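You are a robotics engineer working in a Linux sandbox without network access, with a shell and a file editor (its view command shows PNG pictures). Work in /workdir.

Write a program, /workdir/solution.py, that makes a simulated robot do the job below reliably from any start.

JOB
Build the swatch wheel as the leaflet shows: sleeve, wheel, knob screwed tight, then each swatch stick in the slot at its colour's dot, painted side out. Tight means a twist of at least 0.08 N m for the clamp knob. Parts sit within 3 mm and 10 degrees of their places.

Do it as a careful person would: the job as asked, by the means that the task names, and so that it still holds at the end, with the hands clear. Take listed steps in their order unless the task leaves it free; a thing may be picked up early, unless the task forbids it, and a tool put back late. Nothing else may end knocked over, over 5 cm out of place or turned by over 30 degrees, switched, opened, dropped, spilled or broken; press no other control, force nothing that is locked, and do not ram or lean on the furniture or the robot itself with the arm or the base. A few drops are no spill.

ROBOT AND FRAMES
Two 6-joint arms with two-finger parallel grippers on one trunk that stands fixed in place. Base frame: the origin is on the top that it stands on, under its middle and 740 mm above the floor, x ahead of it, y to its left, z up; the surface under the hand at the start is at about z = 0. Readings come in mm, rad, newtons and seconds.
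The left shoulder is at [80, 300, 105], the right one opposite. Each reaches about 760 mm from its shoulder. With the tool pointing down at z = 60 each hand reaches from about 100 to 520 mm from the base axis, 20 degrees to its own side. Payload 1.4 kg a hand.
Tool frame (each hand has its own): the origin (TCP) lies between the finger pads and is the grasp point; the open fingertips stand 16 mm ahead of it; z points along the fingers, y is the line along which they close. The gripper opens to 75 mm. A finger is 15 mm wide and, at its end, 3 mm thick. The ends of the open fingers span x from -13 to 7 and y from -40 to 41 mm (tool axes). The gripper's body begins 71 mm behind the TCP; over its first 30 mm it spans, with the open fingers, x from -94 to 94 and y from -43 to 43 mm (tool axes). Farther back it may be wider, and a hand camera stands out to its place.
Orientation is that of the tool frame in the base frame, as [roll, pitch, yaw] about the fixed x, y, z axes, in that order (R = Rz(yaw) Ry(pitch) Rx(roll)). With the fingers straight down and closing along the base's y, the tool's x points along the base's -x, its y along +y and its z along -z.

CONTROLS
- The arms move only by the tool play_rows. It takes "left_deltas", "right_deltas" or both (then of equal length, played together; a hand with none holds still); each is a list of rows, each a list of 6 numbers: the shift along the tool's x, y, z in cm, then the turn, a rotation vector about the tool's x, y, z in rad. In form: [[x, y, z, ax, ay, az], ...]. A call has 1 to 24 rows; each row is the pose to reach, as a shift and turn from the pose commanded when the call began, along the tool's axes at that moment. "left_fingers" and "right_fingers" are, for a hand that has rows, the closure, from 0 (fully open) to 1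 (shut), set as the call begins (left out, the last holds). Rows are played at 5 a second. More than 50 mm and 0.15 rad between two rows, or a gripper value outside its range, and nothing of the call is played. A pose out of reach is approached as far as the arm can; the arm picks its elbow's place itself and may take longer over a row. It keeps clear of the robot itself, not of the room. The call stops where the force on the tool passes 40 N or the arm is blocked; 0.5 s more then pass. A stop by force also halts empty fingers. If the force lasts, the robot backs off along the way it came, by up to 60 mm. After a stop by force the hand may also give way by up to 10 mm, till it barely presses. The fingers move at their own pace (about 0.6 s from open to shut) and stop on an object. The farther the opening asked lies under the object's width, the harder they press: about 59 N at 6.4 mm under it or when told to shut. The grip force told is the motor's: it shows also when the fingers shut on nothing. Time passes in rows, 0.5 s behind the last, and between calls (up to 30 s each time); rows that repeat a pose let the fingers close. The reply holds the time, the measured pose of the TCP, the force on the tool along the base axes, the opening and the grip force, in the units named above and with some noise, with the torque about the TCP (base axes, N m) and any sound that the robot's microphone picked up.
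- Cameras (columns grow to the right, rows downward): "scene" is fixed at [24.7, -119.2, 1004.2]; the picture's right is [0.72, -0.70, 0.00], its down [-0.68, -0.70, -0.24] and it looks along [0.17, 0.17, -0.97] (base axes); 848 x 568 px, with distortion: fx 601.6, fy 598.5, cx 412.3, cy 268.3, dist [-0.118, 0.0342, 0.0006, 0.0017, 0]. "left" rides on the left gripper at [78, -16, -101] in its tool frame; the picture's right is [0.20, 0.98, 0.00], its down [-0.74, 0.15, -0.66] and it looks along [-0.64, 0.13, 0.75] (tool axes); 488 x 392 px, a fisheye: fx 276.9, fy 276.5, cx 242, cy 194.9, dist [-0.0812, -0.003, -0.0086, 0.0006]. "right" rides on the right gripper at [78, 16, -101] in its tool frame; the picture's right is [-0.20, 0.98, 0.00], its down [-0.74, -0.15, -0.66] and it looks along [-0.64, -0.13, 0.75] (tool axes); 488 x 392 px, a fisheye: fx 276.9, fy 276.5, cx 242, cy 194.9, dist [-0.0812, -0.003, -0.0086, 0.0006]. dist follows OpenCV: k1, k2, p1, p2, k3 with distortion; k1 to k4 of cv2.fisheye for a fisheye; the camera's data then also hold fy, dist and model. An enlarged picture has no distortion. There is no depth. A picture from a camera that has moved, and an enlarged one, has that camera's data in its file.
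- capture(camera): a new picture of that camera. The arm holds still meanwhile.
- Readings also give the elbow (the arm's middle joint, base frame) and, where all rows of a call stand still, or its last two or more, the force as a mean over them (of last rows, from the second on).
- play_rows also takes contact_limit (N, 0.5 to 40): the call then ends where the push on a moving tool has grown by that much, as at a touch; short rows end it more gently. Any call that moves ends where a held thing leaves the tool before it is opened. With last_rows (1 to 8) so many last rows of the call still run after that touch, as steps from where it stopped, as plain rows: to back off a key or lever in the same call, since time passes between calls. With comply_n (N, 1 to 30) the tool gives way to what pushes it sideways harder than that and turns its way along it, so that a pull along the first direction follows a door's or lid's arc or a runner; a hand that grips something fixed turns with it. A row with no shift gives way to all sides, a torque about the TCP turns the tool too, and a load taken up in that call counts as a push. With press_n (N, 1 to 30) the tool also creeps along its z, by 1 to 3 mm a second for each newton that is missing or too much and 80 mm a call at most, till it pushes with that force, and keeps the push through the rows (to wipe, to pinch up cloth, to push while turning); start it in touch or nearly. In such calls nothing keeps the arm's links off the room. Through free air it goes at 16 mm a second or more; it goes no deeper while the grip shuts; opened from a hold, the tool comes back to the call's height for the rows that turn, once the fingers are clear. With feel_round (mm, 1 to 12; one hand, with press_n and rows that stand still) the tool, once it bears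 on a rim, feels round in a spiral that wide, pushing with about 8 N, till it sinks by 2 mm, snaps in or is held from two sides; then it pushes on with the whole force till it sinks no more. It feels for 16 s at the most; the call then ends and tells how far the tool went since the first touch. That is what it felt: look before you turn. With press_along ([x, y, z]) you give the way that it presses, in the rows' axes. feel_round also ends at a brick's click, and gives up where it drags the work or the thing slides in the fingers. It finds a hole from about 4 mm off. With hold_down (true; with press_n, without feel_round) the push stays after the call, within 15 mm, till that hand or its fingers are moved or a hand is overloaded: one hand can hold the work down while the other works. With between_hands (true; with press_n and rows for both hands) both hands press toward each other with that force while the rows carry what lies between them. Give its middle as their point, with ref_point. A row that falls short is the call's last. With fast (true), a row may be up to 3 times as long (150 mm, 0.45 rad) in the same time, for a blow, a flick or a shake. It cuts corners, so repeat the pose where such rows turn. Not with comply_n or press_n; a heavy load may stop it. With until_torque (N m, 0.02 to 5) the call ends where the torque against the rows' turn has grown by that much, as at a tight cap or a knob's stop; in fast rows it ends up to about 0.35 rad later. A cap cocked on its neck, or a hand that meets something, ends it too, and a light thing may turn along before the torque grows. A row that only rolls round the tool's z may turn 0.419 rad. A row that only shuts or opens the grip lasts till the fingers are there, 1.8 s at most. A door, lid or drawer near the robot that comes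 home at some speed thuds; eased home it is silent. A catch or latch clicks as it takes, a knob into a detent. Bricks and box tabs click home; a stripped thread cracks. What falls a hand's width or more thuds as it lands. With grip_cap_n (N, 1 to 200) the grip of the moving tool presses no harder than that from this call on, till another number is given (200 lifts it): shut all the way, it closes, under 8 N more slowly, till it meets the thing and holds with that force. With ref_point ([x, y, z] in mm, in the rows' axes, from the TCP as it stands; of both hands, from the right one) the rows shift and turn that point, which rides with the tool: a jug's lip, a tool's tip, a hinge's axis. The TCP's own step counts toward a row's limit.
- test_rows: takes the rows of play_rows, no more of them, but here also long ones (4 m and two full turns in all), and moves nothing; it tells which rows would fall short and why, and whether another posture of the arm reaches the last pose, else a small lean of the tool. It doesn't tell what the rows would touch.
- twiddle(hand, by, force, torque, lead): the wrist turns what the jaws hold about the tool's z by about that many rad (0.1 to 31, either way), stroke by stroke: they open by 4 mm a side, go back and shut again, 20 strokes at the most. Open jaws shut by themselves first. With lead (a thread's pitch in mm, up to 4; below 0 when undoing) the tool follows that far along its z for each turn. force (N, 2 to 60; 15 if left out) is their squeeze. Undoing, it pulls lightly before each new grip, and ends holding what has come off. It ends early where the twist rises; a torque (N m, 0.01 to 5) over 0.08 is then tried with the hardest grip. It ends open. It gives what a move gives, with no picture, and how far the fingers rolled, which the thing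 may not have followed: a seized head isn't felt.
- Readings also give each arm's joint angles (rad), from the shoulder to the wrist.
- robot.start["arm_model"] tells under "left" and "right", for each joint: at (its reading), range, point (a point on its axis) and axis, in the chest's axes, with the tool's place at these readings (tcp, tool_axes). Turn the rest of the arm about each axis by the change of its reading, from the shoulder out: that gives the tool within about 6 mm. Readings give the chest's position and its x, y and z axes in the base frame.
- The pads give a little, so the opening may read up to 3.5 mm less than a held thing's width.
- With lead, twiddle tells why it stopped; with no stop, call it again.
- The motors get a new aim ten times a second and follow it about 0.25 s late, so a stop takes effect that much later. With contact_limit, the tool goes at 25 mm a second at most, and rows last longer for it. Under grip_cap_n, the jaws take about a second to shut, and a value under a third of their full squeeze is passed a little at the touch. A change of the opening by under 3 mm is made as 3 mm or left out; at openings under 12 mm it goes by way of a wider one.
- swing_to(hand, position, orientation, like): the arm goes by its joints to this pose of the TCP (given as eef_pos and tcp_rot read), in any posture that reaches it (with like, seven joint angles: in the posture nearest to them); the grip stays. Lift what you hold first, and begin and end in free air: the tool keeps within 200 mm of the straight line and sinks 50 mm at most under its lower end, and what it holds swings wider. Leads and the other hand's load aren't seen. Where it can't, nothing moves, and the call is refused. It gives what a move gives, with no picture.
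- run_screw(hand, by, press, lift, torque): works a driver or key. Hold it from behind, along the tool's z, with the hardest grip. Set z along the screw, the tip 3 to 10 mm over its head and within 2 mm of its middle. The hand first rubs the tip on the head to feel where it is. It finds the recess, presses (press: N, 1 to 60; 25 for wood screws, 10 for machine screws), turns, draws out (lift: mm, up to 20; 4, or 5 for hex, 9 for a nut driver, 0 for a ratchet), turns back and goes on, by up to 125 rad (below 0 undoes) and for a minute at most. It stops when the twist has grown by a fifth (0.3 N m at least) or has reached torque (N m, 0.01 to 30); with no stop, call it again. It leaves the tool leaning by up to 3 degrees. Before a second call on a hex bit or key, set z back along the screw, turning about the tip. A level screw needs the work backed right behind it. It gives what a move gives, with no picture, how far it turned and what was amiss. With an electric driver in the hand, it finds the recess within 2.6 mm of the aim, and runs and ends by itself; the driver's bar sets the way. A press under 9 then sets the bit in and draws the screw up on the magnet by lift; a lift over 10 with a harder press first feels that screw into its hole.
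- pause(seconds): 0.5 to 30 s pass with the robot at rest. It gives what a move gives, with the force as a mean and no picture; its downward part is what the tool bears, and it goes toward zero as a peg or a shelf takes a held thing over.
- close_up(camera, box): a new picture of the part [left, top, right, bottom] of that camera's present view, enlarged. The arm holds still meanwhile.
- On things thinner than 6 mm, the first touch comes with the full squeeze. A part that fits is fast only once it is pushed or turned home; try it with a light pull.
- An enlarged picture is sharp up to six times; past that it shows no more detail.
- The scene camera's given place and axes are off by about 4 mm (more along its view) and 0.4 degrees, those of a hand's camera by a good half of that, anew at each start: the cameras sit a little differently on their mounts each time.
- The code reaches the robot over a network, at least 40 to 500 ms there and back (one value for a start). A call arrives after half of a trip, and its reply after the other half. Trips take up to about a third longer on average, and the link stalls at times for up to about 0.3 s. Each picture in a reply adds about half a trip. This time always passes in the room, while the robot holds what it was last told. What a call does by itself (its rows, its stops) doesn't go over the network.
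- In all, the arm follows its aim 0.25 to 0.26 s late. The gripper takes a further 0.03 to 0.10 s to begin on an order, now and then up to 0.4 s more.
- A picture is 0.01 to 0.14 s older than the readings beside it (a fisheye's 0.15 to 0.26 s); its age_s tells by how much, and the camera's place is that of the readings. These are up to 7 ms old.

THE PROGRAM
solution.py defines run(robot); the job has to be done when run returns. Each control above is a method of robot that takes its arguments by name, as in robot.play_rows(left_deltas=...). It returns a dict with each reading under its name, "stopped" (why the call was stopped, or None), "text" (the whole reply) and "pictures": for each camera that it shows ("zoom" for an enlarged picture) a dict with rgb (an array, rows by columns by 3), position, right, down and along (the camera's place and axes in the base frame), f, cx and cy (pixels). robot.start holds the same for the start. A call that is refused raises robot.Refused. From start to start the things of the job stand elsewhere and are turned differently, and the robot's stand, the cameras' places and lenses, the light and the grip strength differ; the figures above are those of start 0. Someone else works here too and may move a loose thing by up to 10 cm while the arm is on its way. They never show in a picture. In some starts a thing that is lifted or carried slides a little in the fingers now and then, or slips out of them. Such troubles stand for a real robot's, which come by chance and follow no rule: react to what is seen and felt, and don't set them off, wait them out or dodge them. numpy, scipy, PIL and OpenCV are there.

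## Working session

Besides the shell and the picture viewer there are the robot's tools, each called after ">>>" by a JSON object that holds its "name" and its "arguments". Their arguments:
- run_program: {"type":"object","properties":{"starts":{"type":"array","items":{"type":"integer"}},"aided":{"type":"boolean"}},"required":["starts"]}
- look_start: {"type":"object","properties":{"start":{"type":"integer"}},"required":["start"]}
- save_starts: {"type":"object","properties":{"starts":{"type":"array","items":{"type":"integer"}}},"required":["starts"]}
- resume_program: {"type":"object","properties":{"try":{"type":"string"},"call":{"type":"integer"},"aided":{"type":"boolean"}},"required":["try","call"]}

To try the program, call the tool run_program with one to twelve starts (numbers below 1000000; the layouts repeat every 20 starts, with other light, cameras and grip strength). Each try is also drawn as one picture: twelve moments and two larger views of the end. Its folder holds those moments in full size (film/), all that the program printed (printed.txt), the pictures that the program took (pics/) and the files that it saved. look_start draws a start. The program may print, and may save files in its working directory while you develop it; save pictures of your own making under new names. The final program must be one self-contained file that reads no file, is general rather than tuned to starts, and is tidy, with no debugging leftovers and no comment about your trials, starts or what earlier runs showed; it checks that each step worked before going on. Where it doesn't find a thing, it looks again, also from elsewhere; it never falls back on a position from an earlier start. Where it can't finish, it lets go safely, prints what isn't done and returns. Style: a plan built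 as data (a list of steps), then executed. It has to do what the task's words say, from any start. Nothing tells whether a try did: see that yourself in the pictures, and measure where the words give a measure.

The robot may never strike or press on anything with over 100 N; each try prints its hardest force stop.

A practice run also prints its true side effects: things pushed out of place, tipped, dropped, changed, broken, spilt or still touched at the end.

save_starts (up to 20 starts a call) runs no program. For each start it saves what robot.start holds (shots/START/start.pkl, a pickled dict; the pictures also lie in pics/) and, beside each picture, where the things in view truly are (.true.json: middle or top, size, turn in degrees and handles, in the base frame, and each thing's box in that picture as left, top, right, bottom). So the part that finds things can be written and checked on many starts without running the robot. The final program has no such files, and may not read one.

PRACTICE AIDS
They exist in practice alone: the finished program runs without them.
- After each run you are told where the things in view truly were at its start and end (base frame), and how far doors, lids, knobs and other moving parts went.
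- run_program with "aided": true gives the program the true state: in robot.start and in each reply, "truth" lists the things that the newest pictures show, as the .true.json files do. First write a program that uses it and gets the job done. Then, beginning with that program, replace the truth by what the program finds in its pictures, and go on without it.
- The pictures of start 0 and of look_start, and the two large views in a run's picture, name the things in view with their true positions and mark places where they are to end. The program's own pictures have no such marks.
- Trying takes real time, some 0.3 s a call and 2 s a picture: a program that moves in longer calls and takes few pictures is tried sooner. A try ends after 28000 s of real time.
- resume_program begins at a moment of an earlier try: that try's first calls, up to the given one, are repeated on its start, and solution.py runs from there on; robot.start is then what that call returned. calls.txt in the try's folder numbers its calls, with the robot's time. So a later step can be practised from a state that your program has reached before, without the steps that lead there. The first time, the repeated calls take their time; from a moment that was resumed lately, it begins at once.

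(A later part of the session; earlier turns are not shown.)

View /workdir/view/m0.png

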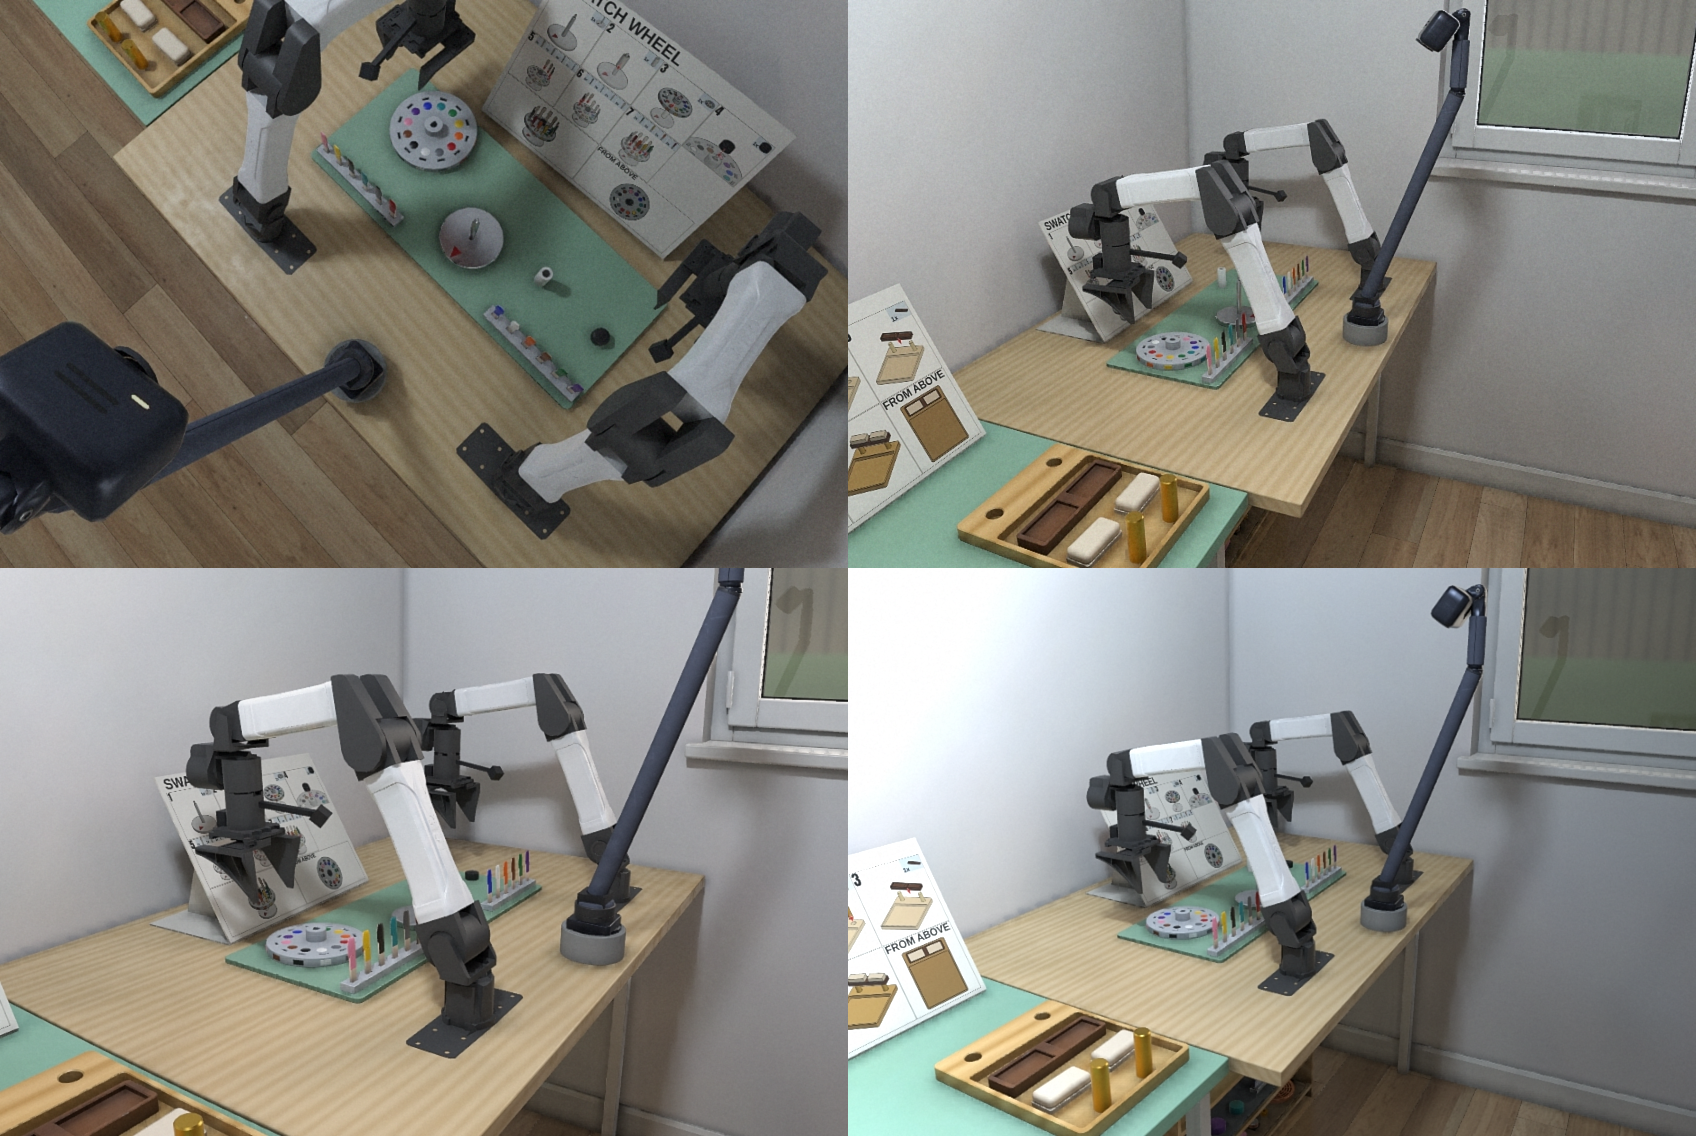

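View /workdir/view/m4.png

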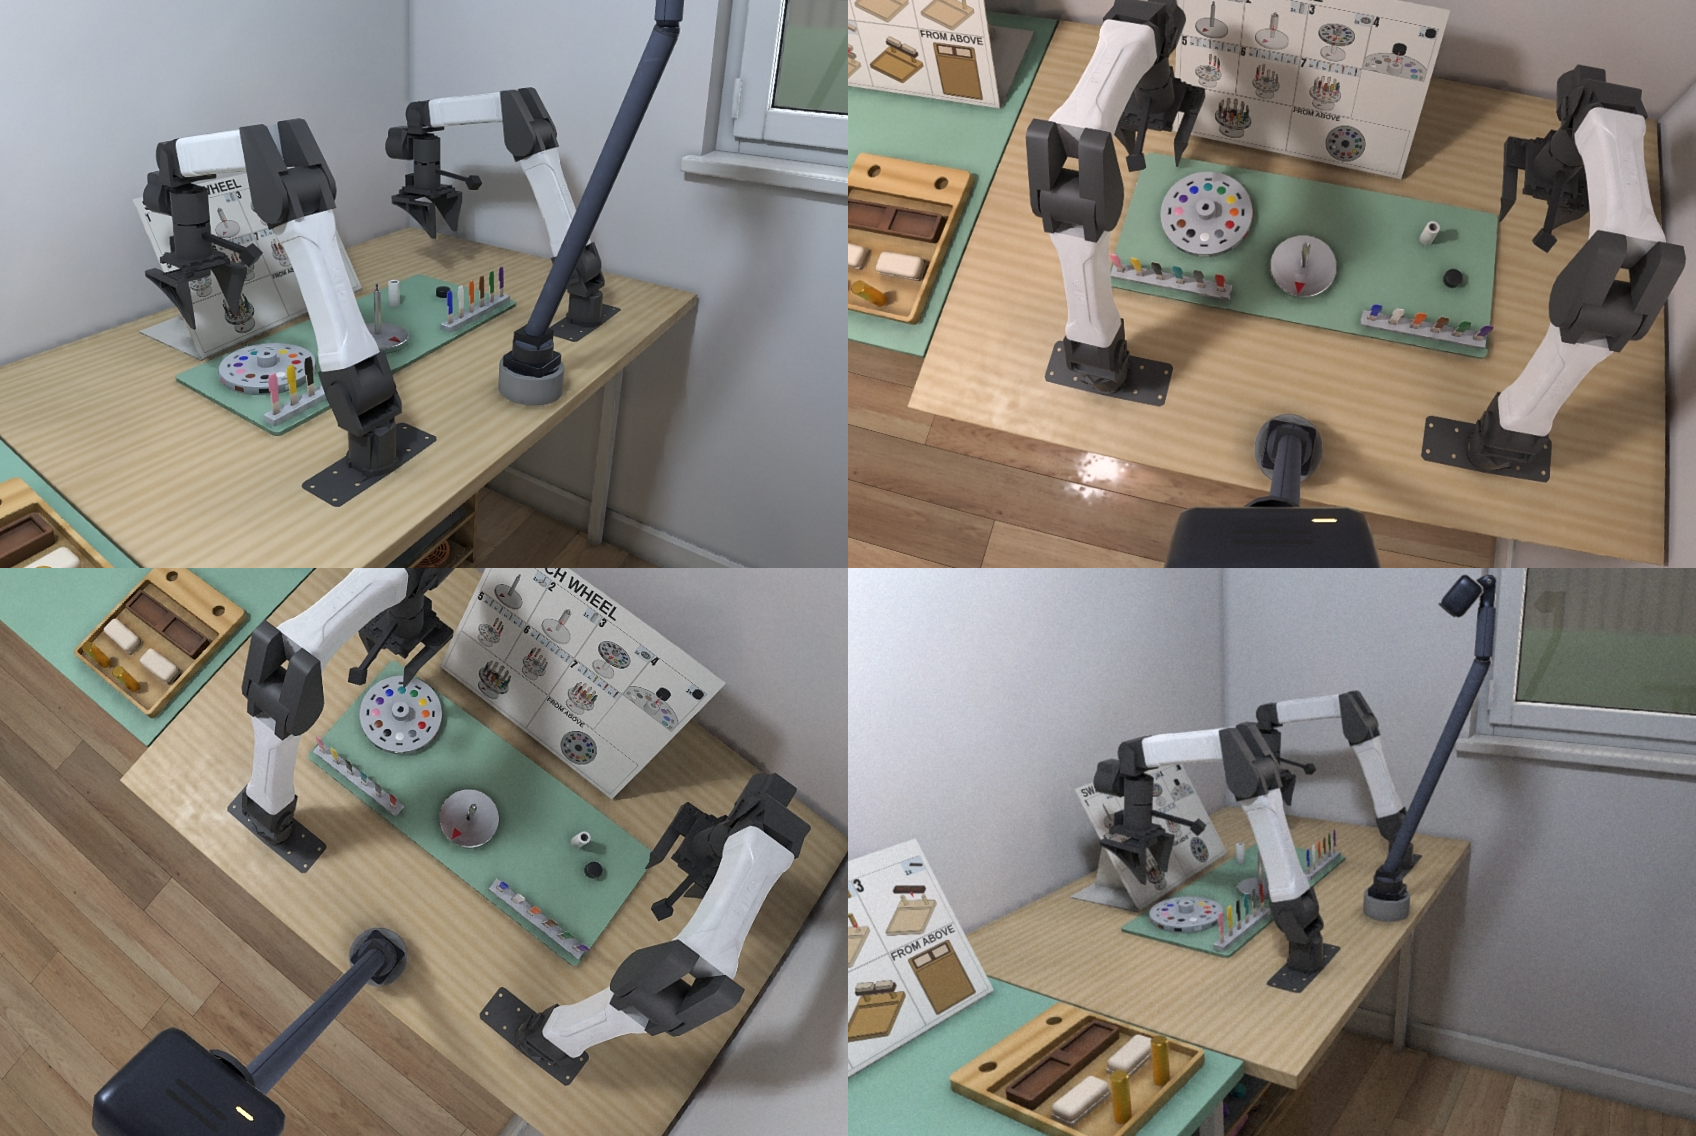

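```bash
cd /workdir; python3 -c "
import pickle, json, numpy as np
np.set_printoptions(precision=3,suppress=True,linewidth=200)
for i in range(20):
    s=pickle.load(open(f'shots/{i}/start.pkl','rb'))
    p=s['pictures']['scene']
    print(i,p['position'],p['along'],p['f'],p['rgb'].shape, s['left_eef_pos'],s['right_eef_pos'],s['chest position'])
for i in range(20):
    s=pickle.load(open(f'shots/{i}/start.pkl','rb'))
    from scipy.spatial.transform import Rotation as R
    for h in ['left','right']:
        p=s['pictures'][h]
        Rt=R.from_euler('xyz',s[h+'_tcp_rot']).as_matrix()
        print(i,h,Rt.T@(p['position']-s[h+'_eef_pos']),Rt.T@p['along'],Rt.T@p['right'],p['f'],p['cx'],p['cy'],p.get('dist'),p['rgb'].shape,p.get('model'))
"

```

```text
0 [  24.7 -119.2 1004.2] [ 0.166  0.171 -0.971] 601.6 (568, 848, 3) [396.0, 295.3, 126.3] [394.5, -296.0, 129.4] [-0.1, -0.1, 105.1]
1 [-343.4 1440.2  688.8] [ 0.361 -0.868 -0.341] 720.7 (568, 848, 3) [396.1, 295.7, 120.2] [396.4, -296.1, 124.0] [0.1, 0.0, 105.1]
2 [-327.6 1049.4  427.1] [ 0.519 -0.825 -0.222] 720.7 (568, 848, 3) [396.3, 295.6, 121.1] [396.4, -296.5, 124.9] [-0.0, -0.1, 104.9]
3 [-474.7 1412.   590.6] [ 0.47  -0.842 -0.267] 720.7 (568, 848, 3) [397.0, 295.5, 121.4] [398.9, -295.5, 124.7] [0.1, -0.1, 104.8]
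4 [-499.1  889.9  564.6] [ 0.602 -0.722 -0.34 ] 720.7 (568, 848, 3) [397.1, 295.9, 121.3] [397.2, -295.6, 124.5] [-0.0, 0.1, 104.9]
5 [-87.3  13.7 996.6] [ 0.346  0.071 -0.935] 635.2 (568, 848, 3) [397.2, 295.5, 117.0] [396.5, -295.3, 124.7] [0.0, -0.0, 104.9]
6 [  61.8  -43.2 1033.1] [ 0.144  0.116 -0.983] 567.3 (568, 848, 3) [397.2, 295.2, 122.0] [396.3, -295.8, 123.9] [-0.0, 0.0, 104.8]
7 [-415.  1405.   652.9] [ 0.431 -0.845 -0.316] 720.7 (568, 848, 3) [399.2, 295.0, 128.9] [394.7, -295.2, 125.2] [-0.1, 0.0, 105.1]
8 [122.2 842.2 383.1] [ 0.14  -0.936 -0.324] 709.9 (568, 848, 3) [394.2, 295.8, 125.6] [397.0, -295.7, 128.0] [0.1, 0.1, 104.9]
9 [-575.7  906.4  383.4] [ 0.666 -0.726 -0.173] 720.7 (568, 848, 3) [396.9, 295.3, 108.7] [396.6, -295.6, 124.6] [0.1, 0.0, 104.8]
10 [-35.  -37.9 998.2] [ 0.271  0.112 -0.956] 579.0 (568, 848, 3) [396.8, 295.9, 120.8] [396.9, -295.8, 124.6] [-0.0, -0.0, 105.1]
11 [-513.4 1395.6  561.6] [ 0.496 -0.832 -0.247] 720.7 (568, 848, 3) [397.5, 295.8, 109.0] [397.0, -295.6, 124.4] [-0.1, -0.2, 104.9]
12 [ -12.  -195.6  989. ] [ 0.202  0.308 -0.93 ] 611.9 (568, 848, 3) [396.7, 295.4, 121.1] [396.9, -295.5, 124.3] [-0.0, -0.0, 105.0]
13 [-1330.9  2165.9   669.5] [ 0.577 -0.796 -0.182] 720.7 (568, 848, 3) [396.0, 295.8, 121.2] [397.0, -295.6, 124.5] [0.0, 0.2, 105.0]
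14 [-116.7  771.1  370. ] [ 0.418 -0.869 -0.264] 720.7 (568, 848, 3) [397.0, 295.2, 125.0] [396.0, -295.6, 124.6] [0.1, 0.0, 105.0]
15 [-481.3  945.2  524.8] [ 0.634 -0.714 -0.298] 720.7 (568, 848, 3) [396.1, 295.8, 120.9] [396.5, -296.0, 124.2] [0.2, -0.0, 104.9]
16 [-276.8 1422.2  773.1] [ 0.308 -0.867 -0.393] 720.7 (568, 848, 3) [397.0, 295.9, 120.8] [398.0, -295.8, 124.0] [-0.1, 0.1, 105.0]
17 [-65.6 814.  373.9] [ 0.352 -0.898 -0.265] 720.7 (568, 848, 3) [398.0, 295.4, 111.6] [397.3, -296.0, 127.1] [-0.1, 0.0, 104.9]
18 [-233.9  645.2  534.7] [ 0.593 -0.667 -0.451] 720.7 (568, 848, 3) [396.1, 295.5, 120.6] [397.3, -295.3, 124.0] [-0.0, -0.0, 105.1]
19 [-520.   950.4  367.3] [ 0.623 -0.765 -0.162] 720.7 (568, 848, 3) [397.9, 295.7, 115.6] [395.9, -295.4, 124.3] [0.1, -0.2, 105.1]
0 left [  78.066  -15.288 -100.826] [-0.643  0.131  0.754] [0.201 0.979 0.002] 276.9 242.0 194.9 [-0.081 -0.003 -0.009  0.001] (392, 488, 3) fisheye
0 right [  78.452   15.941 -100.64 ] [-0.643 -0.135  0.754] [-0.204  0.979  0.002] 276.9 242.0 194.9 [-0.081 -0.003 -0.009  0.001] (392, 488, 3) fisheye
1 left [  77.886  -16.387 -100.797] [-0.642  0.133  0.755] [ 0.203  0.979 -0.   ] 276.9 242.0 194.9 [-0.081 -0.003 -0.009  0.001] (392, 488, 3) fisheye
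1 right [  78.995   17.091 -100.991] [-0.641 -0.135  0.755] [-0.203  0.979  0.002] 276.9 242.0 194.9 [-0.081 -0.003 -0.009  0.001] (392, 488, 3) fisheye
2 left [  78.62   -16.318 -100.691] [-0.643  0.132  0.754] [0.202 0.979 0.001] 276.9 242.0 194.9 [-0.081 -0.003 -0.009  0.001] (392, 488, 3) fisheye
2 right [  77.366   15.769 -100.864] [-0.642 -0.134  0.755] [-0.203  0.979  0.001] 276.9 242.0 194.9 [-0.081 -0.003 -0.009  0.001] (392, 488, 3) fisheye
3 left [  78.629  -16.038 -100.52 ] [-0.643  0.133  0.754] [ 0.202  0.979 -0.   ] 276.9 242.0 194.9 [-0.081 -0.003 -0.009  0.001] (392, 488, 3) fisheye
3 right [  77.533   16.042 -100.457] [-0.643 -0.134  0.754] [-0.204  0.979  0.   ] 276.9 242.0 194.9 [-0.081 -0.003 -0.009  0.001] (392, 488, 3) fisheye
4 left [  78.559  -15.884 -100.591] [-0.642  0.134  0.755] [ 0.203  0.979 -0.001] 276.9 242.0 194.9 [-0.081 -0.003 -0.009  0.001] (392, 488, 3) fisheye
4 right [  78.176   15.589 -100.662] [-0.643 -0.133  0.755] [-0.203  0.979 -0.001] 276.9 242.0 194.9 [-0.081 -0.003 -0.009  0.001] (392, 488, 3) fisheye
5 left [  77.661  -15.888 -100.81 ] [-0.643  0.134  0.754] [ 0.203  0.979 -0.002] 276.9 242.0 194.9 [-0.081 -0.003 -0.009  0.001] (392, 488, 3) fisheye
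5 right [  79.138   16.633 -100.807] [-0.643 -0.131  0.754] [-0.202  0.979 -0.003] 276.9 242.0 194.9 [-0.081 -0.003 -0.009  0.001] (392, 488, 3) fisheye
6 left [  77.916  -15.619 -101.141] [-0.644  0.133  0.754] [0.203 0.979 0.   ] 276.9 242.0 194.9 [-0.081 -0.003 -0.009  0.001] (392, 488, 3) fisheye
6 right [  78.47    16.066 -100.724] [-0.643 -0.131  0.754] [-0.202  0.979 -0.002] 276.9 242.0 194.9 [-0.081 -0.003 -0.009  0.001] (392, 488, 3) fisheye
7 left [  78.121  -16.44  -100.712] [-0.642  0.134  0.755] [ 0.203  0.979 -0.001] 276.9 242.0 194.9 [-0.081 -0.003 -0.009  0.001] (392, 488, 3) fisheye
7 right [  78.521   16.787 -100.728] [-0.643 -0.133  0.754] [-0.203  0.979 -0.   ] 276.9 242.0 194.9 [-0.081 -0.003 -0.009  0.001] (392, 488, 3) fisheye
8 left [  77.633  -16.019 -100.5  ] [-0.644  0.136  0.753] [ 0.204  0.979 -0.002] 276.9 242.0 194.9 [-0.081 -0.003 -0.009  0.001] (392, 488, 3) fisheye
8 right [  78.741   15.819 -100.82 ] [-0.643 -0.131  0.755] [-0.202  0.979 -0.001] 276.9 242.0 194.9 [-0.081 -0.003 -0.009  0.001] (392, 488, 3) fisheye
9 left [  77.816  -16.219 -100.73 ] [-0.643  0.133  0.754] [ 0.202  0.98  -0.002] 276.9 242.0 194.9 [-0.081 -0.003 -0.009  0.001] (392, 488, 3) fisheye
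9 right [  79.08    16.386 -100.564] [-0.642 -0.132  0.755] [-0.203  0.979 -0.001] 276.9 242.0 194.9 [-0.081 -0.003 -0.009  0.001] (392, 488, 3) fisheye
10 left [  78.032  -16.042 -100.737] [-0.642  0.134  0.755] [0.204 0.979 0.   ] 276.9 242.0 194.9 [-0.081 -0.003 -0.009  0.001] (392, 488, 3) fisheye
10 right [  78.444   15.639 -100.318] [-0.643 -0.133  0.754] [-0.203  0.979  0.   ] 276.9 242.0 194.9 [-0.081 -0.003 -0.009  0.001] (392, 488, 3) fisheye
11 left [  77.832  -16.54  -100.551] [-0.644  0.132  0.754] [0.201 0.98  0.   ] 276.9 242.0 194.9 [-0.081 -0.003 -0.009  0.001] (392, 488, 3) fisheye
11 right [  78.899   17.087 -100.553] [-0.643 -0.135  0.754] [-0.205  0.979  0.   ] 276.9 242.0 194.9 [-0.081 -0.003 -0.009  0.001] (392, 488, 3) fisheye
12 left [  78.602  -16.497 -100.846] [-0.643  0.133  0.754] [0.204 0.979 0.002] 276.9 242.0 194.9 [-0.081 -0.003 -0.009  0.001] (392, 488, 3) fisheye
12 right [  77.608   15.855 -100.933] [-0.643 -0.133  0.754] [-0.202  0.979  0.001] 276.9 242.0 194.9 [-0.081 -0.003 -0.009  0.001] (392, 488, 3) fisheye
13 left [  78.434  -16.739 -100.49 ] [-0.643  0.134  0.754] [ 0.203  0.979 -0.001] 276.9 242.0 194.9 [-0.081 -0.003 -0.009  0.001] (392, 488, 3) fisheye
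13 right [  77.648   16.644 -100.647] [-0.644 -0.134  0.754] [-0.204  0.979 -0.   ] 276.9 242.0 194.9 [-0.081 -0.003 -0.009  0.001] (392, 488, 3) fisheye
14 left [  78.532  -15.842 -100.72 ] [-0.643  0.134  0.754] [ 0.204  0.979 -0.001] 276.9 242.0 194.9 [-0.081 -0.003 -0.009  0.001] (392, 488, 3) fisheye
14 right [  77.758   15.413 -100.641] [-0.643 -0.133  0.755] [-0.203  0.979 -0.001] 276.9 242.0 194.9 [-0.081 -0.003 -0.009  0.001] (392, 488, 3) fisheye
15 left [  78.231  -16.338 -100.481] [-0.642  0.132  0.756] [0.202 0.979 0.001] 276.9 242.0 194.9 [-0.081 -0.003 -0.009  0.001] (392, 488, 3) fisheye
15 right [  77.41    16.373 -100.862] [-0.641 -0.133  0.756] [-0.204  0.979 -0.   ] 276.9 242.0 194.9 [-0.081 -0.003 -0.009  0.001] (392, 488, 3) fisheye
16 left [  78.365  -16.486 -100.747] [-0.643  0.133  0.754] [ 0.203  0.979 -0.   ] 276.9 242.0 194.9 [-0.081 -0.003 -0.009  0.001] (392, 488, 3) fisheye
16 right [  77.809   17.097 -100.73 ] [-0.643 -0.134  0.754] [-0.203  0.979  0.   ] 276.9 242.0 194.9 [-0.081 -0.003 -0.009  0.001] (392, 488, 3) fisheye
17 left [  78.511  -16.834 -100.746] [-0.644  0.134  0.754] [ 0.203  0.979 -0.001] 276.9 242.0 194.9 [-0.081 -0.003 -0.009  0.001] (392, 488, 3) fisheye
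17 right [  77.831   17.042 -100.879] [-0.643 -0.133  0.754] [-0.203  0.979 -0.001] 276.9 242.0 194.9 [-0.081 -0.003 -0.009  0.001] (392, 488, 3) fisheye
18 left [  77.82   -16.819 -100.679] [-0.644  0.134  0.753] [ 0.203  0.979 -0.001] 276.9 242.0 194.9 [-0.081 -0.003 -0.009  0.001] (392, 488, 3) fisheye
18 right [  78.585   16.789 -100.77 ] [-0.644 -0.131  0.754] [-0.202  0.979 -0.001] 276.9 242.0 194.9 [-0.081 -0.003 -0.009  0.001] (392, 488, 3) fisheye
19 left [  77.527  -15.94  -100.565] [-0.642  0.132  0.755] [0.202 0.979 0.001] 276.9 242.0 194.9 [-0.081 -0.003 -0.009  0.001] (392, 488, 3) fisheye
19 right [  78.69    15.991 -100.736] [-0.643 -0.135  0.754] [-0.204  0.979  0.001] 276.9 242.0 194.9 [-0.081 -0.003 -0.009  0.001] (392, 488, 3) fisheye
```

```bash
cd /workdir; cat > solution.py <<'EOF'
import numpy as np
def run(robot):
    for box in ([1180-848,0,1450-848,180],[1175-848,0,1315-848,95],[1310-848,0,1455-848,100],[1175-848,50,1315-848,150],[1285-848,80,1420-848,180],
                [1150-848,160,1270-848,260],[1255-848,220,1355-848,310],[1400-848,210,1490-848,300],[1100-848,235,1240-848,310],[1350-848,290,1500-848,360]):
        r=robot.close_up(camera="scene",box=box)
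        print(r['text']); print({k:(v if k!='rgb' else v.shape) for k,v in r['pictures']['zoom'].items()})
    r=robot.close_up(camera="left",box=[50,0,250,170])
    print({k:(v if k!='rgb' else v.shape) for k,v in r['pictures']['zoom'].items()})
    print(dir(robot))
EOF
```

```text
(no output)
```

>>> {"name": "run_program", "arguments": {"starts": [5], "aided": true}}

```text
start 5: the program ran to its end; ended at 2 s after 11 calls; force stops 0; side effects: none; picture: runs/002_start5/film.png
truly, at the start (base frame, mm): spacer sleeve middle [387.0, -165.0, 33.0], turned -94.0 degrees; slotted wheel middle [357.0, 208.0, 25.0], turned -20.0 degrees; red swatch stick middle [227.0, 152.0, 45.0], turned -90.0 degrees; orange swatch stick middle [227.0, -160.0, 45.0], turned -90.0 degrees; yellow swatch stick middle [227.0, 288.0, 45.0], turned -90.0 degrees; green swatch stick middle [227.0, -228.0, 45.0], turned -90.0 degrees; teal swatch stick middle [227.0, 220.0, 45.0], turned -90.0 degrees; blue swatch stick middle [227.0, -92.0, 45.0], turned -90.0 degrees; purple swatch stick middle [227.0, -262.0, 45.0], turned -90.0 degrees; pink swatch stick middle [227.0, 322.0, 45.0], turned -90.0 degrees; brown swatch stick middle [227.0, -194.0, 45.0], turned -90.0 degrees; black swatch stick middle [227.0, 254.0, 45.0], turned -90.0 degrees; white swatch stick middle [227.0, -126.0, 45.0], turned -90.0 degrees; grey swatch stick middle [227.0, 186.0, 45.0], turned -90.0 degrees; clamp knob middle [322.0, -215.0, 17.0], turned -174.0 degrees; swatch wheel leaflet middle [600.0, 96.0, 133.0], turned -92.0 degrees
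truly, at the end (base frame, mm): spacer sleeve middle [387.0, -165.0, 33.0], turned -94.0 degrees; slotted wheel middle [357.0, 208.0, 25.0], turned -20.0 degrees; red swatch stick middle [227.0, 152.0, 45.0], turned -90.0 degrees; orange swatch stick middle [227.0, -160.0, 45.0], turned -90.0 degrees; yellow swatch stick middle [227.0, 288.0, 45.0], turned -90.0 degrees; green swatch stick middle [227.0, -228.0, 45.0], turned -90.0 degrees; teal swatch stick middle [227.0, 220.0, 45.0], turned -90.0 degrees; blue swatch stick middle [227.0, -92.0, 45.0], turned -90.0 degrees; purple swatch stick middle [227.0, -262.0, 45.0], turned -90.0 degrees; pink swatch stick middle [227.0, 322.0, 45.0], turned -90.0 degrees; brown swatch stick middle [227.0, -194.0, 45.0], turned -90.0 degrees; black swatch stick middle [227.0, 254.0, 45.0], turned -90.0 degrees; white swatch stick middle [227.0, -126.0, 45.0], turned -90.0 degrees; grey swatch stick middle [227.0, 186.0, 45.0], turned -90.0 degrees; clamp knob middle [322.0, -215.0, 17.0], turned -174.0 degrees; swatch wheel leaflet middle [600.0, 96.0, 133.0], turned -92.0 degrees
; it has an f, cx and cy of its own
{'position': array([-87.3,  13.7, 996.6]), 'right': array([ 0.2024, -0.9793,  0.    ]), 'down': array([-0.9162, -0.1894, -0.3532]), 'along': array([ 0.3459,  0.0715, -0.9355]), 'f': 3502.3, 'cx': -91.6, 'cy': 1062.1, 'age_s': 0.093, 'rgb': (572, 848, 3)}
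5.64 times; it has an f, cx and cy of its own
{'position': array([-87.3,  13.7, 996.6]), 'right': array([ 0.2024, -0.9793,  0.    ]), 'down': array([-0.9162, -0.1894, -0.3532]), 'along': array([ 0.3459,  0.0715, -0.9355]), 'f': 3581.4, 'cx': 710.0, 'cy': 618.6, 'age_s': 0.103, 'rgb': (572, 848, 3)}
6.30 times; it has an f, cx and cy of its own
{'position': array([-87.3,  13.7, 996.6]), 'right': array([ 0.2024, -0.9793,  0.    ]), 'down': array([-0.9162, -0.1894, -0.3532]), 'along': array([ 0.3459,  0.0715, -0.9355]), 'f': 4004.2, 'cx': 141.5, 'cy': 306.8, 'age_s': 0.093, 'rgb': (572, 848, 3)}
6.22 times; it has an f, cx and cy of its own
{'position': array([-87.3,  13.7, 996.6]), 'right': array([ 0.2024, -0.9793,  0.    ]), 'down': array([-0.9162, -0.1894, -0.3532]), 'along': array([ 0.3459,  0.0715, -0.9355]), 'f': 3952.3, 'cx': -737.5, 'cy': 370.7, 'age_s': 0.103, 'rgb': (572, 848, 3)}
5.99 times; it has an f, cx and cy of its own
{'position': array([-87.3,  13.7, 996.6]), 'right': array([ 0.2024, -0.9793,  0.    ]), 'down': array([-0.9162, -0.1894, -0.3532]), 'along': array([ 0.3459,  0.0715, -0.9355]), 'f': 3806.8, 'cx': 969.6, 'cy': 260.2, 'age_s': 0.093, 'rgb': (572, 848, 3)}
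5.51 times; it has an f, cx and cy of its own
{'position': array([-87.3,  13.7, 996.6]), 'right': array([ 0.2024, -0.9793,  0.    ]), 'down': array([-0.9162, -0.1894, -0.3532]), 'along': array([ 0.3459,  0.0715, -0.9355]), 'f': 3501.1, 'cx': -495.5, 'cy': -32.8, 'age_s': 0.093, 'rgb': (572, 848, 3)}
{'position': array([320.1, 279.9, 218.3]), 'right': array([-0.2056,  0.9786, -0.0039]), 'down': array([0.7409, 0.1583, 0.6527]), 'along': array([ 0.6394,  0.1313, -0.7576]), 'f': 223.7, 'cx': 479.4, 'cy': 479.4, 'age_s': 0.241, 'rgb': (488, 488, 3)}
['Refused', '__class__', '__delattr__', '__dict__', '__dir__', '__doc__', '__eq__', '__firstlineno__', '__format__', '__ge__', '__getattr__', '__getattribute__', '__getstate__', '__gt__', '__hash__', '__init__', '__init_subclass__', '__le__', '__lt__', '__module__', '__ne__', '__new__', '__reduce__', '__reduce_ex__', '__repr__', '__setattr__', '__sizeof__', '__static_attributes__', '__str__', '__subclasshook__', '__weakref__', '_answer', '_n', 'start']
```

```bash
cd /workdir; ls -R runs/002_start5; cat runs/002_start5/calls.txt; head -c 1500 runs/002_start5/printed.txt
```

```text
runs/002_start5:
calls.txt
film
film.png
pics
printed.txt
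solution.py

runs/002_start5/film:
00_0s.png
01_0s.png
02_0s.png
03_0s.png
04_0s.png
05_0s.png
06_2s.png
07_2s.png
08_2s.png
09_2s.png
10_2s.png
11_2s.png

runs/002_start5/pics:
000_left.json
000_left.png
000_right.json
000_right.png
000_scene.json
000_scene.png
001_zoom.json
001_zoom.png
002_zoom.json
002_zoom.png
003_zoom.json
003_zoom.png
004_zoom.json
004_zoom.png
005_zoom.json
005_zoom.png
006_zoom.json
006_zoom.png
007_zoom.json
007_zoom.png
008_zoom.json
008_zoom.png
009_zoom.json
009_zoom.png
010_zoom.json
010_zoom.png
011_zoom.json
011_zoom.png
1 0.1 s close_up
2 0.3 s close_up
3 0.5 s close_up
4 0.7 s close_up
5 0.9 s close_up
6 1.1 s close_up
7 1.3 s close_up
8 1.5 s close_up
9 1.7 s close_up
10 1.9 s close_up
11 2.1 s close_up
3.02 times; it has an f, cx and cy of its own
{'position': array([-87.3,  13.7, 996.6]), 'right': array([ 0.2024, -0.9793,  0.    ]), 'down': array([-0.9162, -0.1894, -0.3532]), 'along': array([ 0.3459,  0.0715, -0.9355]), 'f': 1919.7, 'cx': 253.3, 'cy': 840.8, 'age_s': 0.104, 'rgb': (572, 848, 3)}
5.68 times; it has an f, cx and cy of its own
{'position': array([-87.3,  13.7, 996.6]), 'right': array([ 0.2024, -0.9793,  0.    ]), 'down': array([-0.9162, -0.1894, -0.3532]), 'along': array([ 0.3459,  0.0715, -0.9355]), 'f': 3610.7, 'cx': 514.4, 'cy': 1571.0, 'age_s': 0.047, 'rgb': (572, 848, 3)}
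5.31 times; it has an f, cx and cy of its own
{'position': array([-87.3,  13.7, 996.6]), 'right': array([ 0.2024, -0.9793,  0.    ]), 'down': array([-0.9162, -0.1894, -0.3532]), 'along': array([ 0.3459,  0.0715, -0.9355]), 'f': 3371.4, 'cx': -241.3, 'cy': 1477.6, 'age_s': 0.047, 'rgb': (572, 848, 3)}
5.51 times; it has an f, cx and cy of its own
{'position': array([-87.3,  13.7, 996.6]), 'right': array([ 0.2024, -0.9793,  0.    ]), 'down': array([-0.9162, -0.1894, -0.3532]), 'along': array([ 0.3459,  0.0715, -0.9355]), 'f': 3499.2, 'cx': 510.9, 'cy': 1229.7, 'age_s': 0.103, 'rgb': (572, 848, 3)}
5.51 times; it has an f, cx and cy of its own
{'position': array([-87.3,  13.7, 996.6]), 'right': array([ 0.2024, -0.9793,  0.    ]), 'down': array([-0.9162, -0.1894, -0.3532]), 'along': array([ 0.3459,  0.0715, -0.9355]), 'f': 3502.3, 'cx': -91.6, 'cy': 1062.1, 'age_s': 0.093, 'rgb': (572, 848,
```

```bash
cd /workdir; cat > mont.py <<'EOF'
import sys, cv2, numpy as np
def mont(files, out, cols=2, scale=1.0, label=True):
    ims=[cv2.imread(f) if isinstance(f,str) else f for f in files]
    if scale!=1: ims=[cv2.resize(i,None,fx=scale,fy=scale,interpolation=cv2.INTER_CUBIC if scale>1 else cv2.INTER_AREA) for i in ims]
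    H=max(i.shape[0] for i in ims);W=max(i.shape[1] for i in ims)
    ims=[cv2.copyMakeBorder(i,0,H-i.shape[0],0,W-i.shape[1],0) for i in ims]
    if label:
        for i,f in zip(ims,files):
            if isinstance(f,str): cv2.putText(i,f.split('/')[-1][:-4],(3,14),0,0.5,(0,255,255),1)
    while len(ims)%cols: ims.append(np.zeros_like(ims[0]))
    cv2.imwrite(out,np.vstack([np.hstack(ims[k:k+cols]) for k in range(0,len(ims),cols)]))
if __name__=='__main__':
    mont(sys.argv[4:],sys.argv[1],int(sys.argv[2]),float(sys.argv[3]))
EOF
P=runs/002_start5/pics; python3 mont.py view/a.png 2 1 $P/002_zoom.png $P/003_zoom.png $P/004_zoom.png $P/005_zoom.png;  python3 mont.py view/b.png 2 1 $P/006_zoom.png $P/007_zoom.png $P/008_zoom.png $P/009_zoom.png $P/010_zoom.png $P/011_zoom.png
```

```text
(no output)
```

View /workdir/view/a.png

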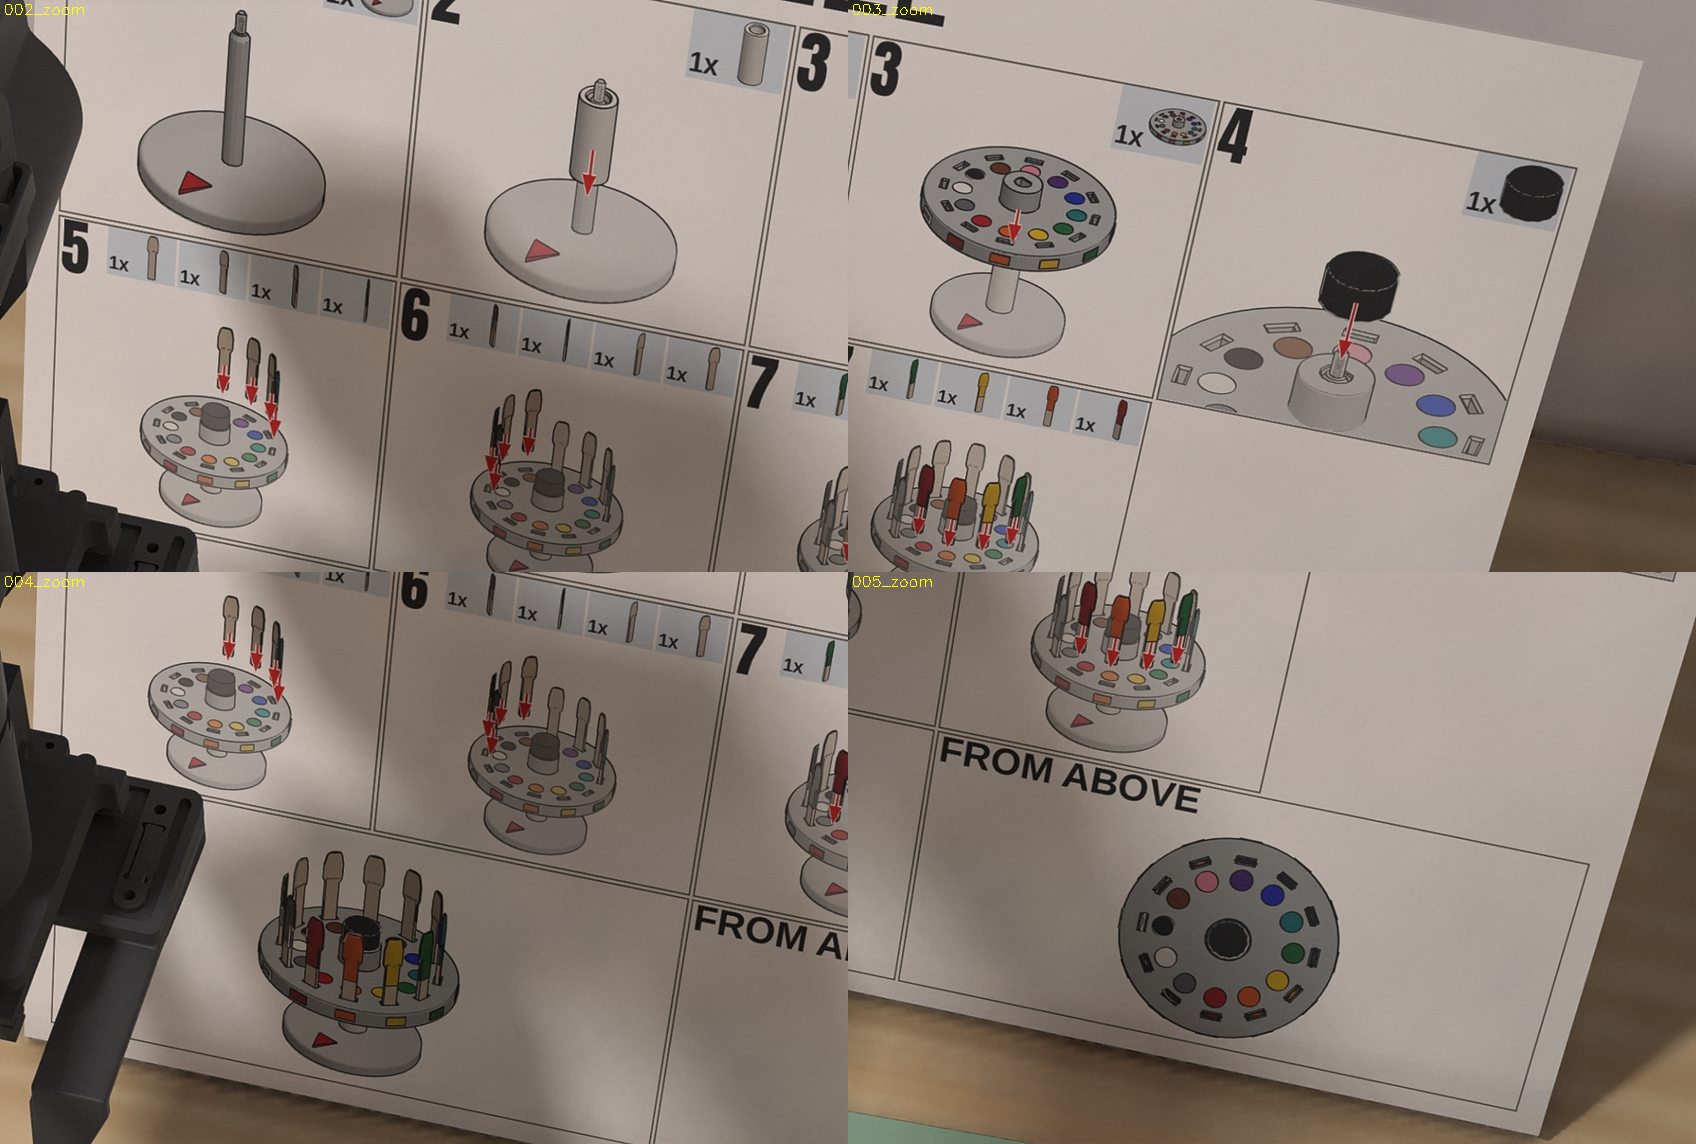

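View /workdir/view/b.png

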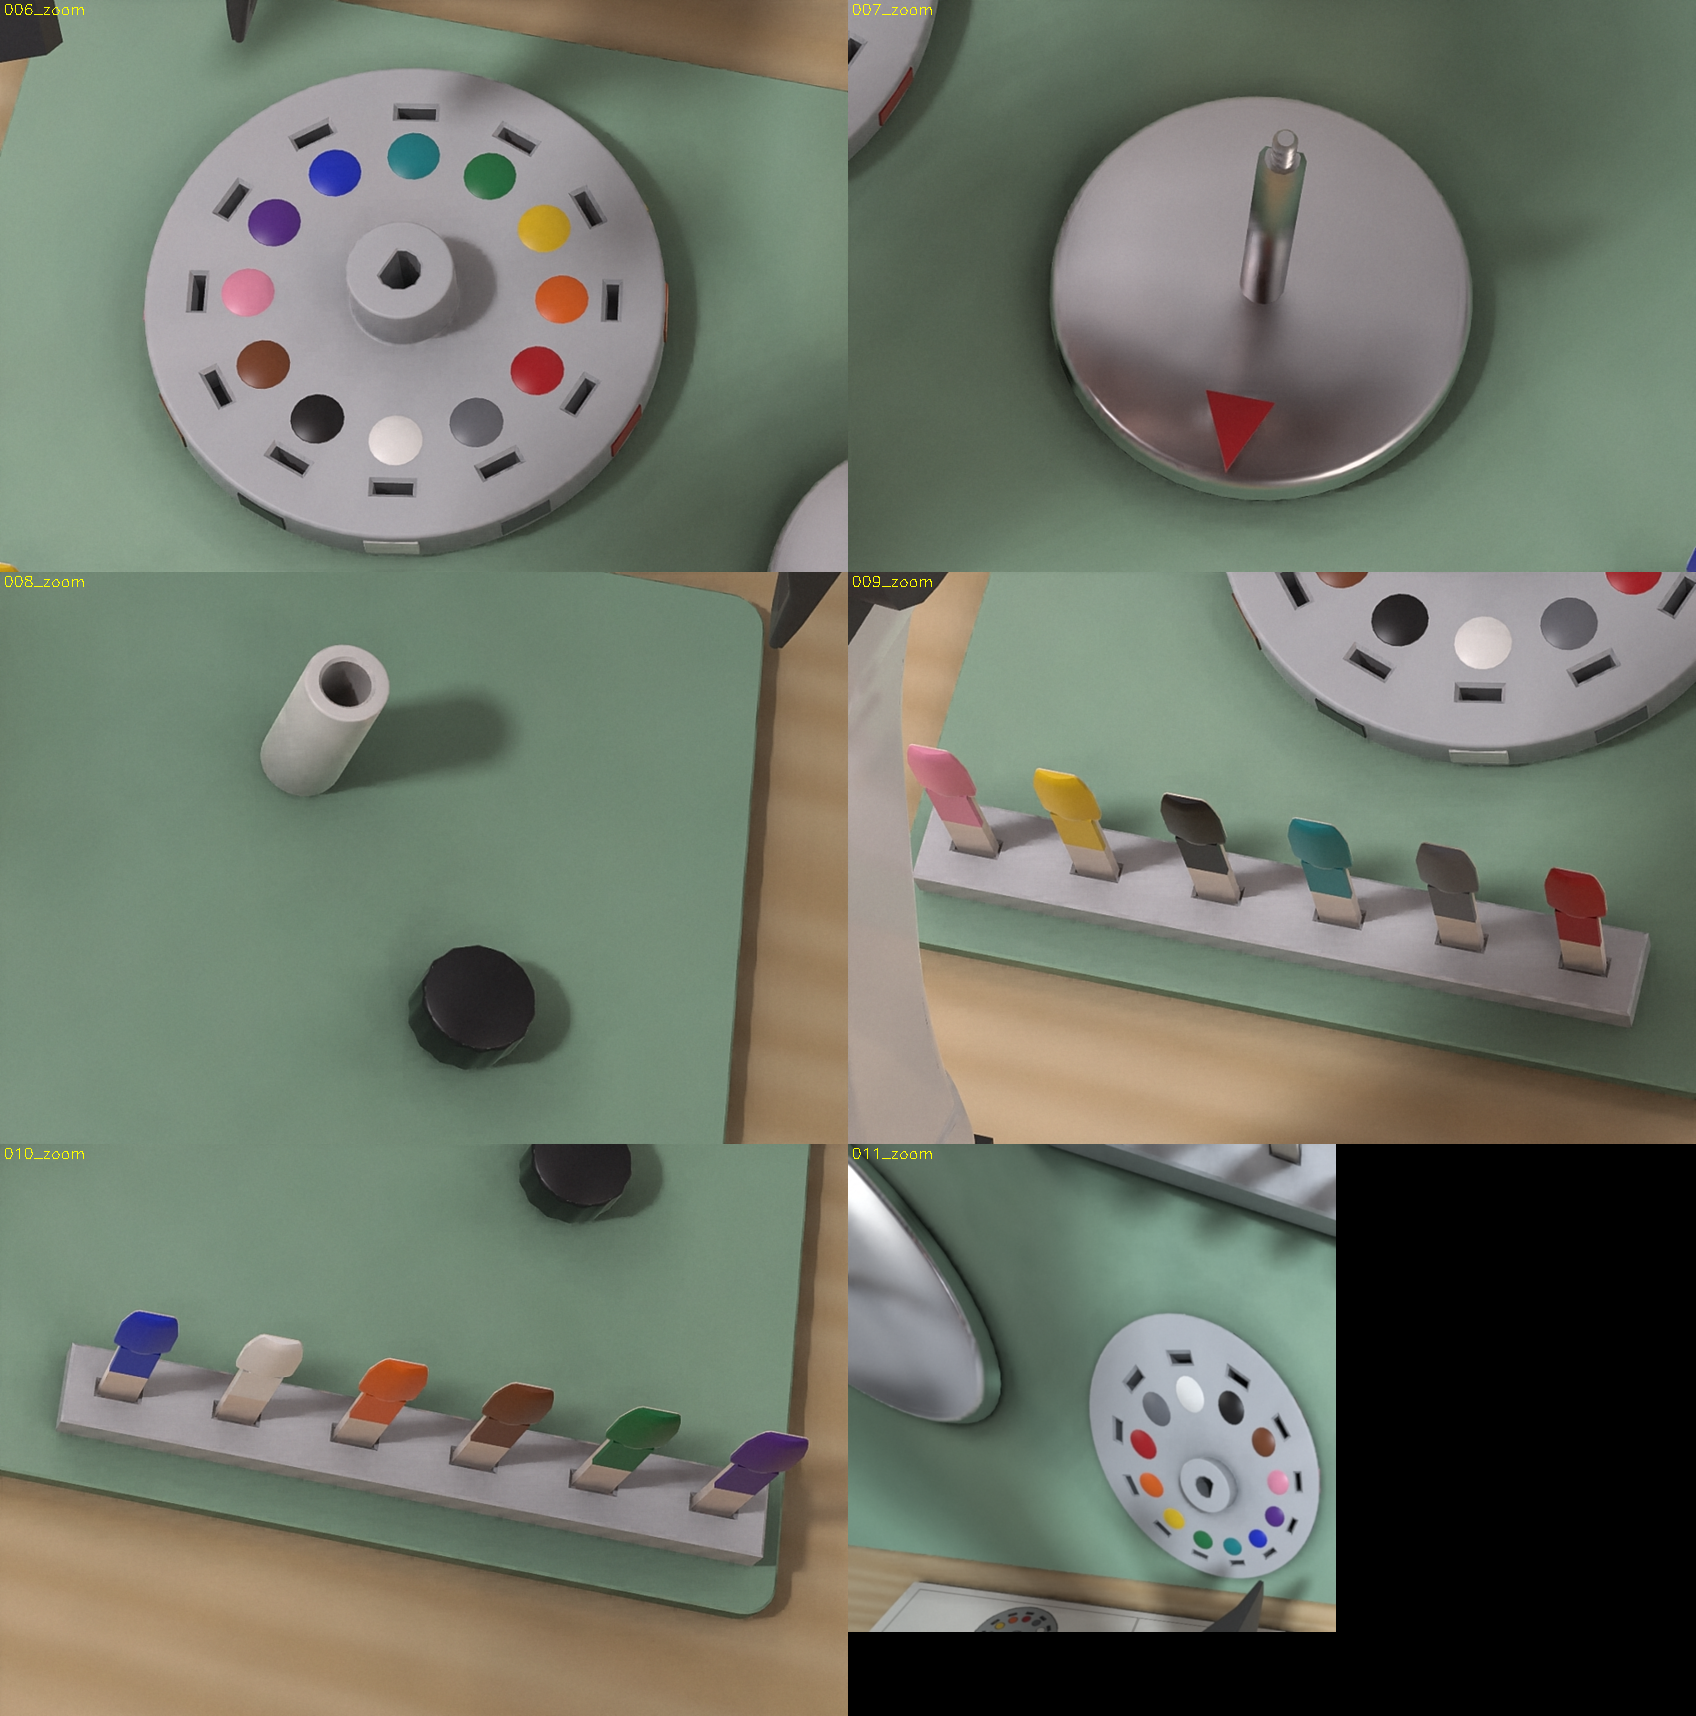

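```bash
cd /workdir; cat > kin0.py <<'EOF'
import numpy as np, pickle
from scipy.spatial.transform import Rotation as Rot
np.set_printoptions(precision=3,suppress=True,linewidth=200)
def rv(v): return Rot.from_rotvec(v).as_matrix()
class Kin:
    def __init__(s,start,h):
        m=start['arm_model'][h]; idx=[0,1,3,4,5,6]
        s.at=np.array(m['at'])[idx]; s.rng=np.array(m['range'])[idx]
        s.pt=np.array(m['point'])[idx]+[0,0,105.]; s.ax=np.array(m['axis'])[idx]; s.ax/=np.linalg.norm(s.ax,axis=1)[:,None]
        s.p0=np.array(m['tcp'])+[0,0,105.]; s.R0=Rot.from_matrix(np.array(m['tool_axes']).T).as_matrix()
    def fk(s,q,jac=False):
        R=np.eye(3);t=np.zeros(3);A=[];P=[]
        for i in range(6):
            A.append(R@s.ax[i]);P.append(R@s.pt[i]+t)
            Ri=rv(s.ax[i]*(q[i]-s.at[i])); t=t+R@(s.pt[i]-Ri@s.pt[i]); R=R@Ri
        p=R@s.p0+t; Rt=R@s.R0
        if not jac: return p,Rt
        A=np.array(A);P=np.array(P)
        return p,Rt,np.vstack([np.cross(A,p-P).T,A.T])
    def ik(s,p,R,q=None):
        q=s.at.copy() if q is None else q.copy()
        for it in range(40):
            pp,RR,J=s.fk(q,True)
            e=np.r_[p-pp,200*Rot.from_matrix(R@RR.T).as_rotvec()]
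            if np.abs(e).max()<0.01: return q,True
            J=J.copy();J[3:]*=200
            d=np.linalg.solve(J.T@J+25*np.eye(6),J.T@e)
            q+=d*min(1,0.5/np.abs(d).max())
        return q,False
    def margin(s,q): return np.minimum(q-s.rng[:,0],s.rng[:,1]-q)
DOWN=np.diag([-1.,1,-1])
def ori(yaw,tilt): return rv([0,0,np.radians(yaw)])@rv([0,-np.radians(tilt),0])@DOWN
if __name__=='__main__':
    st=pickle.load(open('shots/0/start.pkl','rb'))
    K={h:Kin(st,h) for h in ('left','right')}
    print(K['left'].fk(np.array(st['left_joint angles'])[[0,1,3,4,5,6]]))
    k=K['left']
    print('min tilt, r across, z down')
    for z in (20,60,80,100,120,140,160,180,200,240):
        row=[]
        for r in range(150,560,30):
            for t in range(-30,80,2):
                q,ok=k.ik(np.array([60+r,300,z]),ori(0,t))
                if ok and k.margin(q).min()>0: break
            row.append(t)
        print(z,row)
    print(list(range(150,560,30)))
EOF
python3 kin0.py
```

```text
(array([395.798, 295.415, 126.313]), array([[-1.   , -0.001, -0.012],
       [-0.001,  1.   , -0.007],
       [ 0.012, -0.007, -1.   ]]))
min tilt, r across, z down
20 [-30, -30, -30, -30, -30, -28, -24, -18, -14, -8, -2, 4, 12, 18]
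60 [-30, -30, -30, -30, -26, -22, -18, -12, -8, -4, 2, 8, 14, 22]
80 [-30, -30, -30, -26, -22, -18, -14, -10, -6, 0, 4, 10, 16, 24]
100 [-28, -26, -24, -20, -18, -14, -10, -6, -2, 2, 6, 12, 18, 26]
120 [-20, -18, -18, -16, -12, -10, -6, -2, 0, 6, 10, 14, 22, 28]
140 [-12, -12, -12, -10, -8, -6, -2, 0, 4, 8, 12, 18, 24, 30]
160 [-2, -4, -4, -4, -2, 0, 2, 4, 8, 12, 16, 20, 26, 32]
180 [4, 2, 2, 2, 2, 4, 6, 8, 12, 14, 18, 24, 30, 36]
200 [12, 8, 6, 6, 6, 8, 10, 12, 14, 18, 22, 26, 32, 38]
240 [24, 20, 18, 16, 16, 16, 18, 20, 22, 24, 28, 34, 38, 44]
[150, 180, 210, 240, 270, 300, 330, 360, 390, 420, 450, 480, 510, 540]
```

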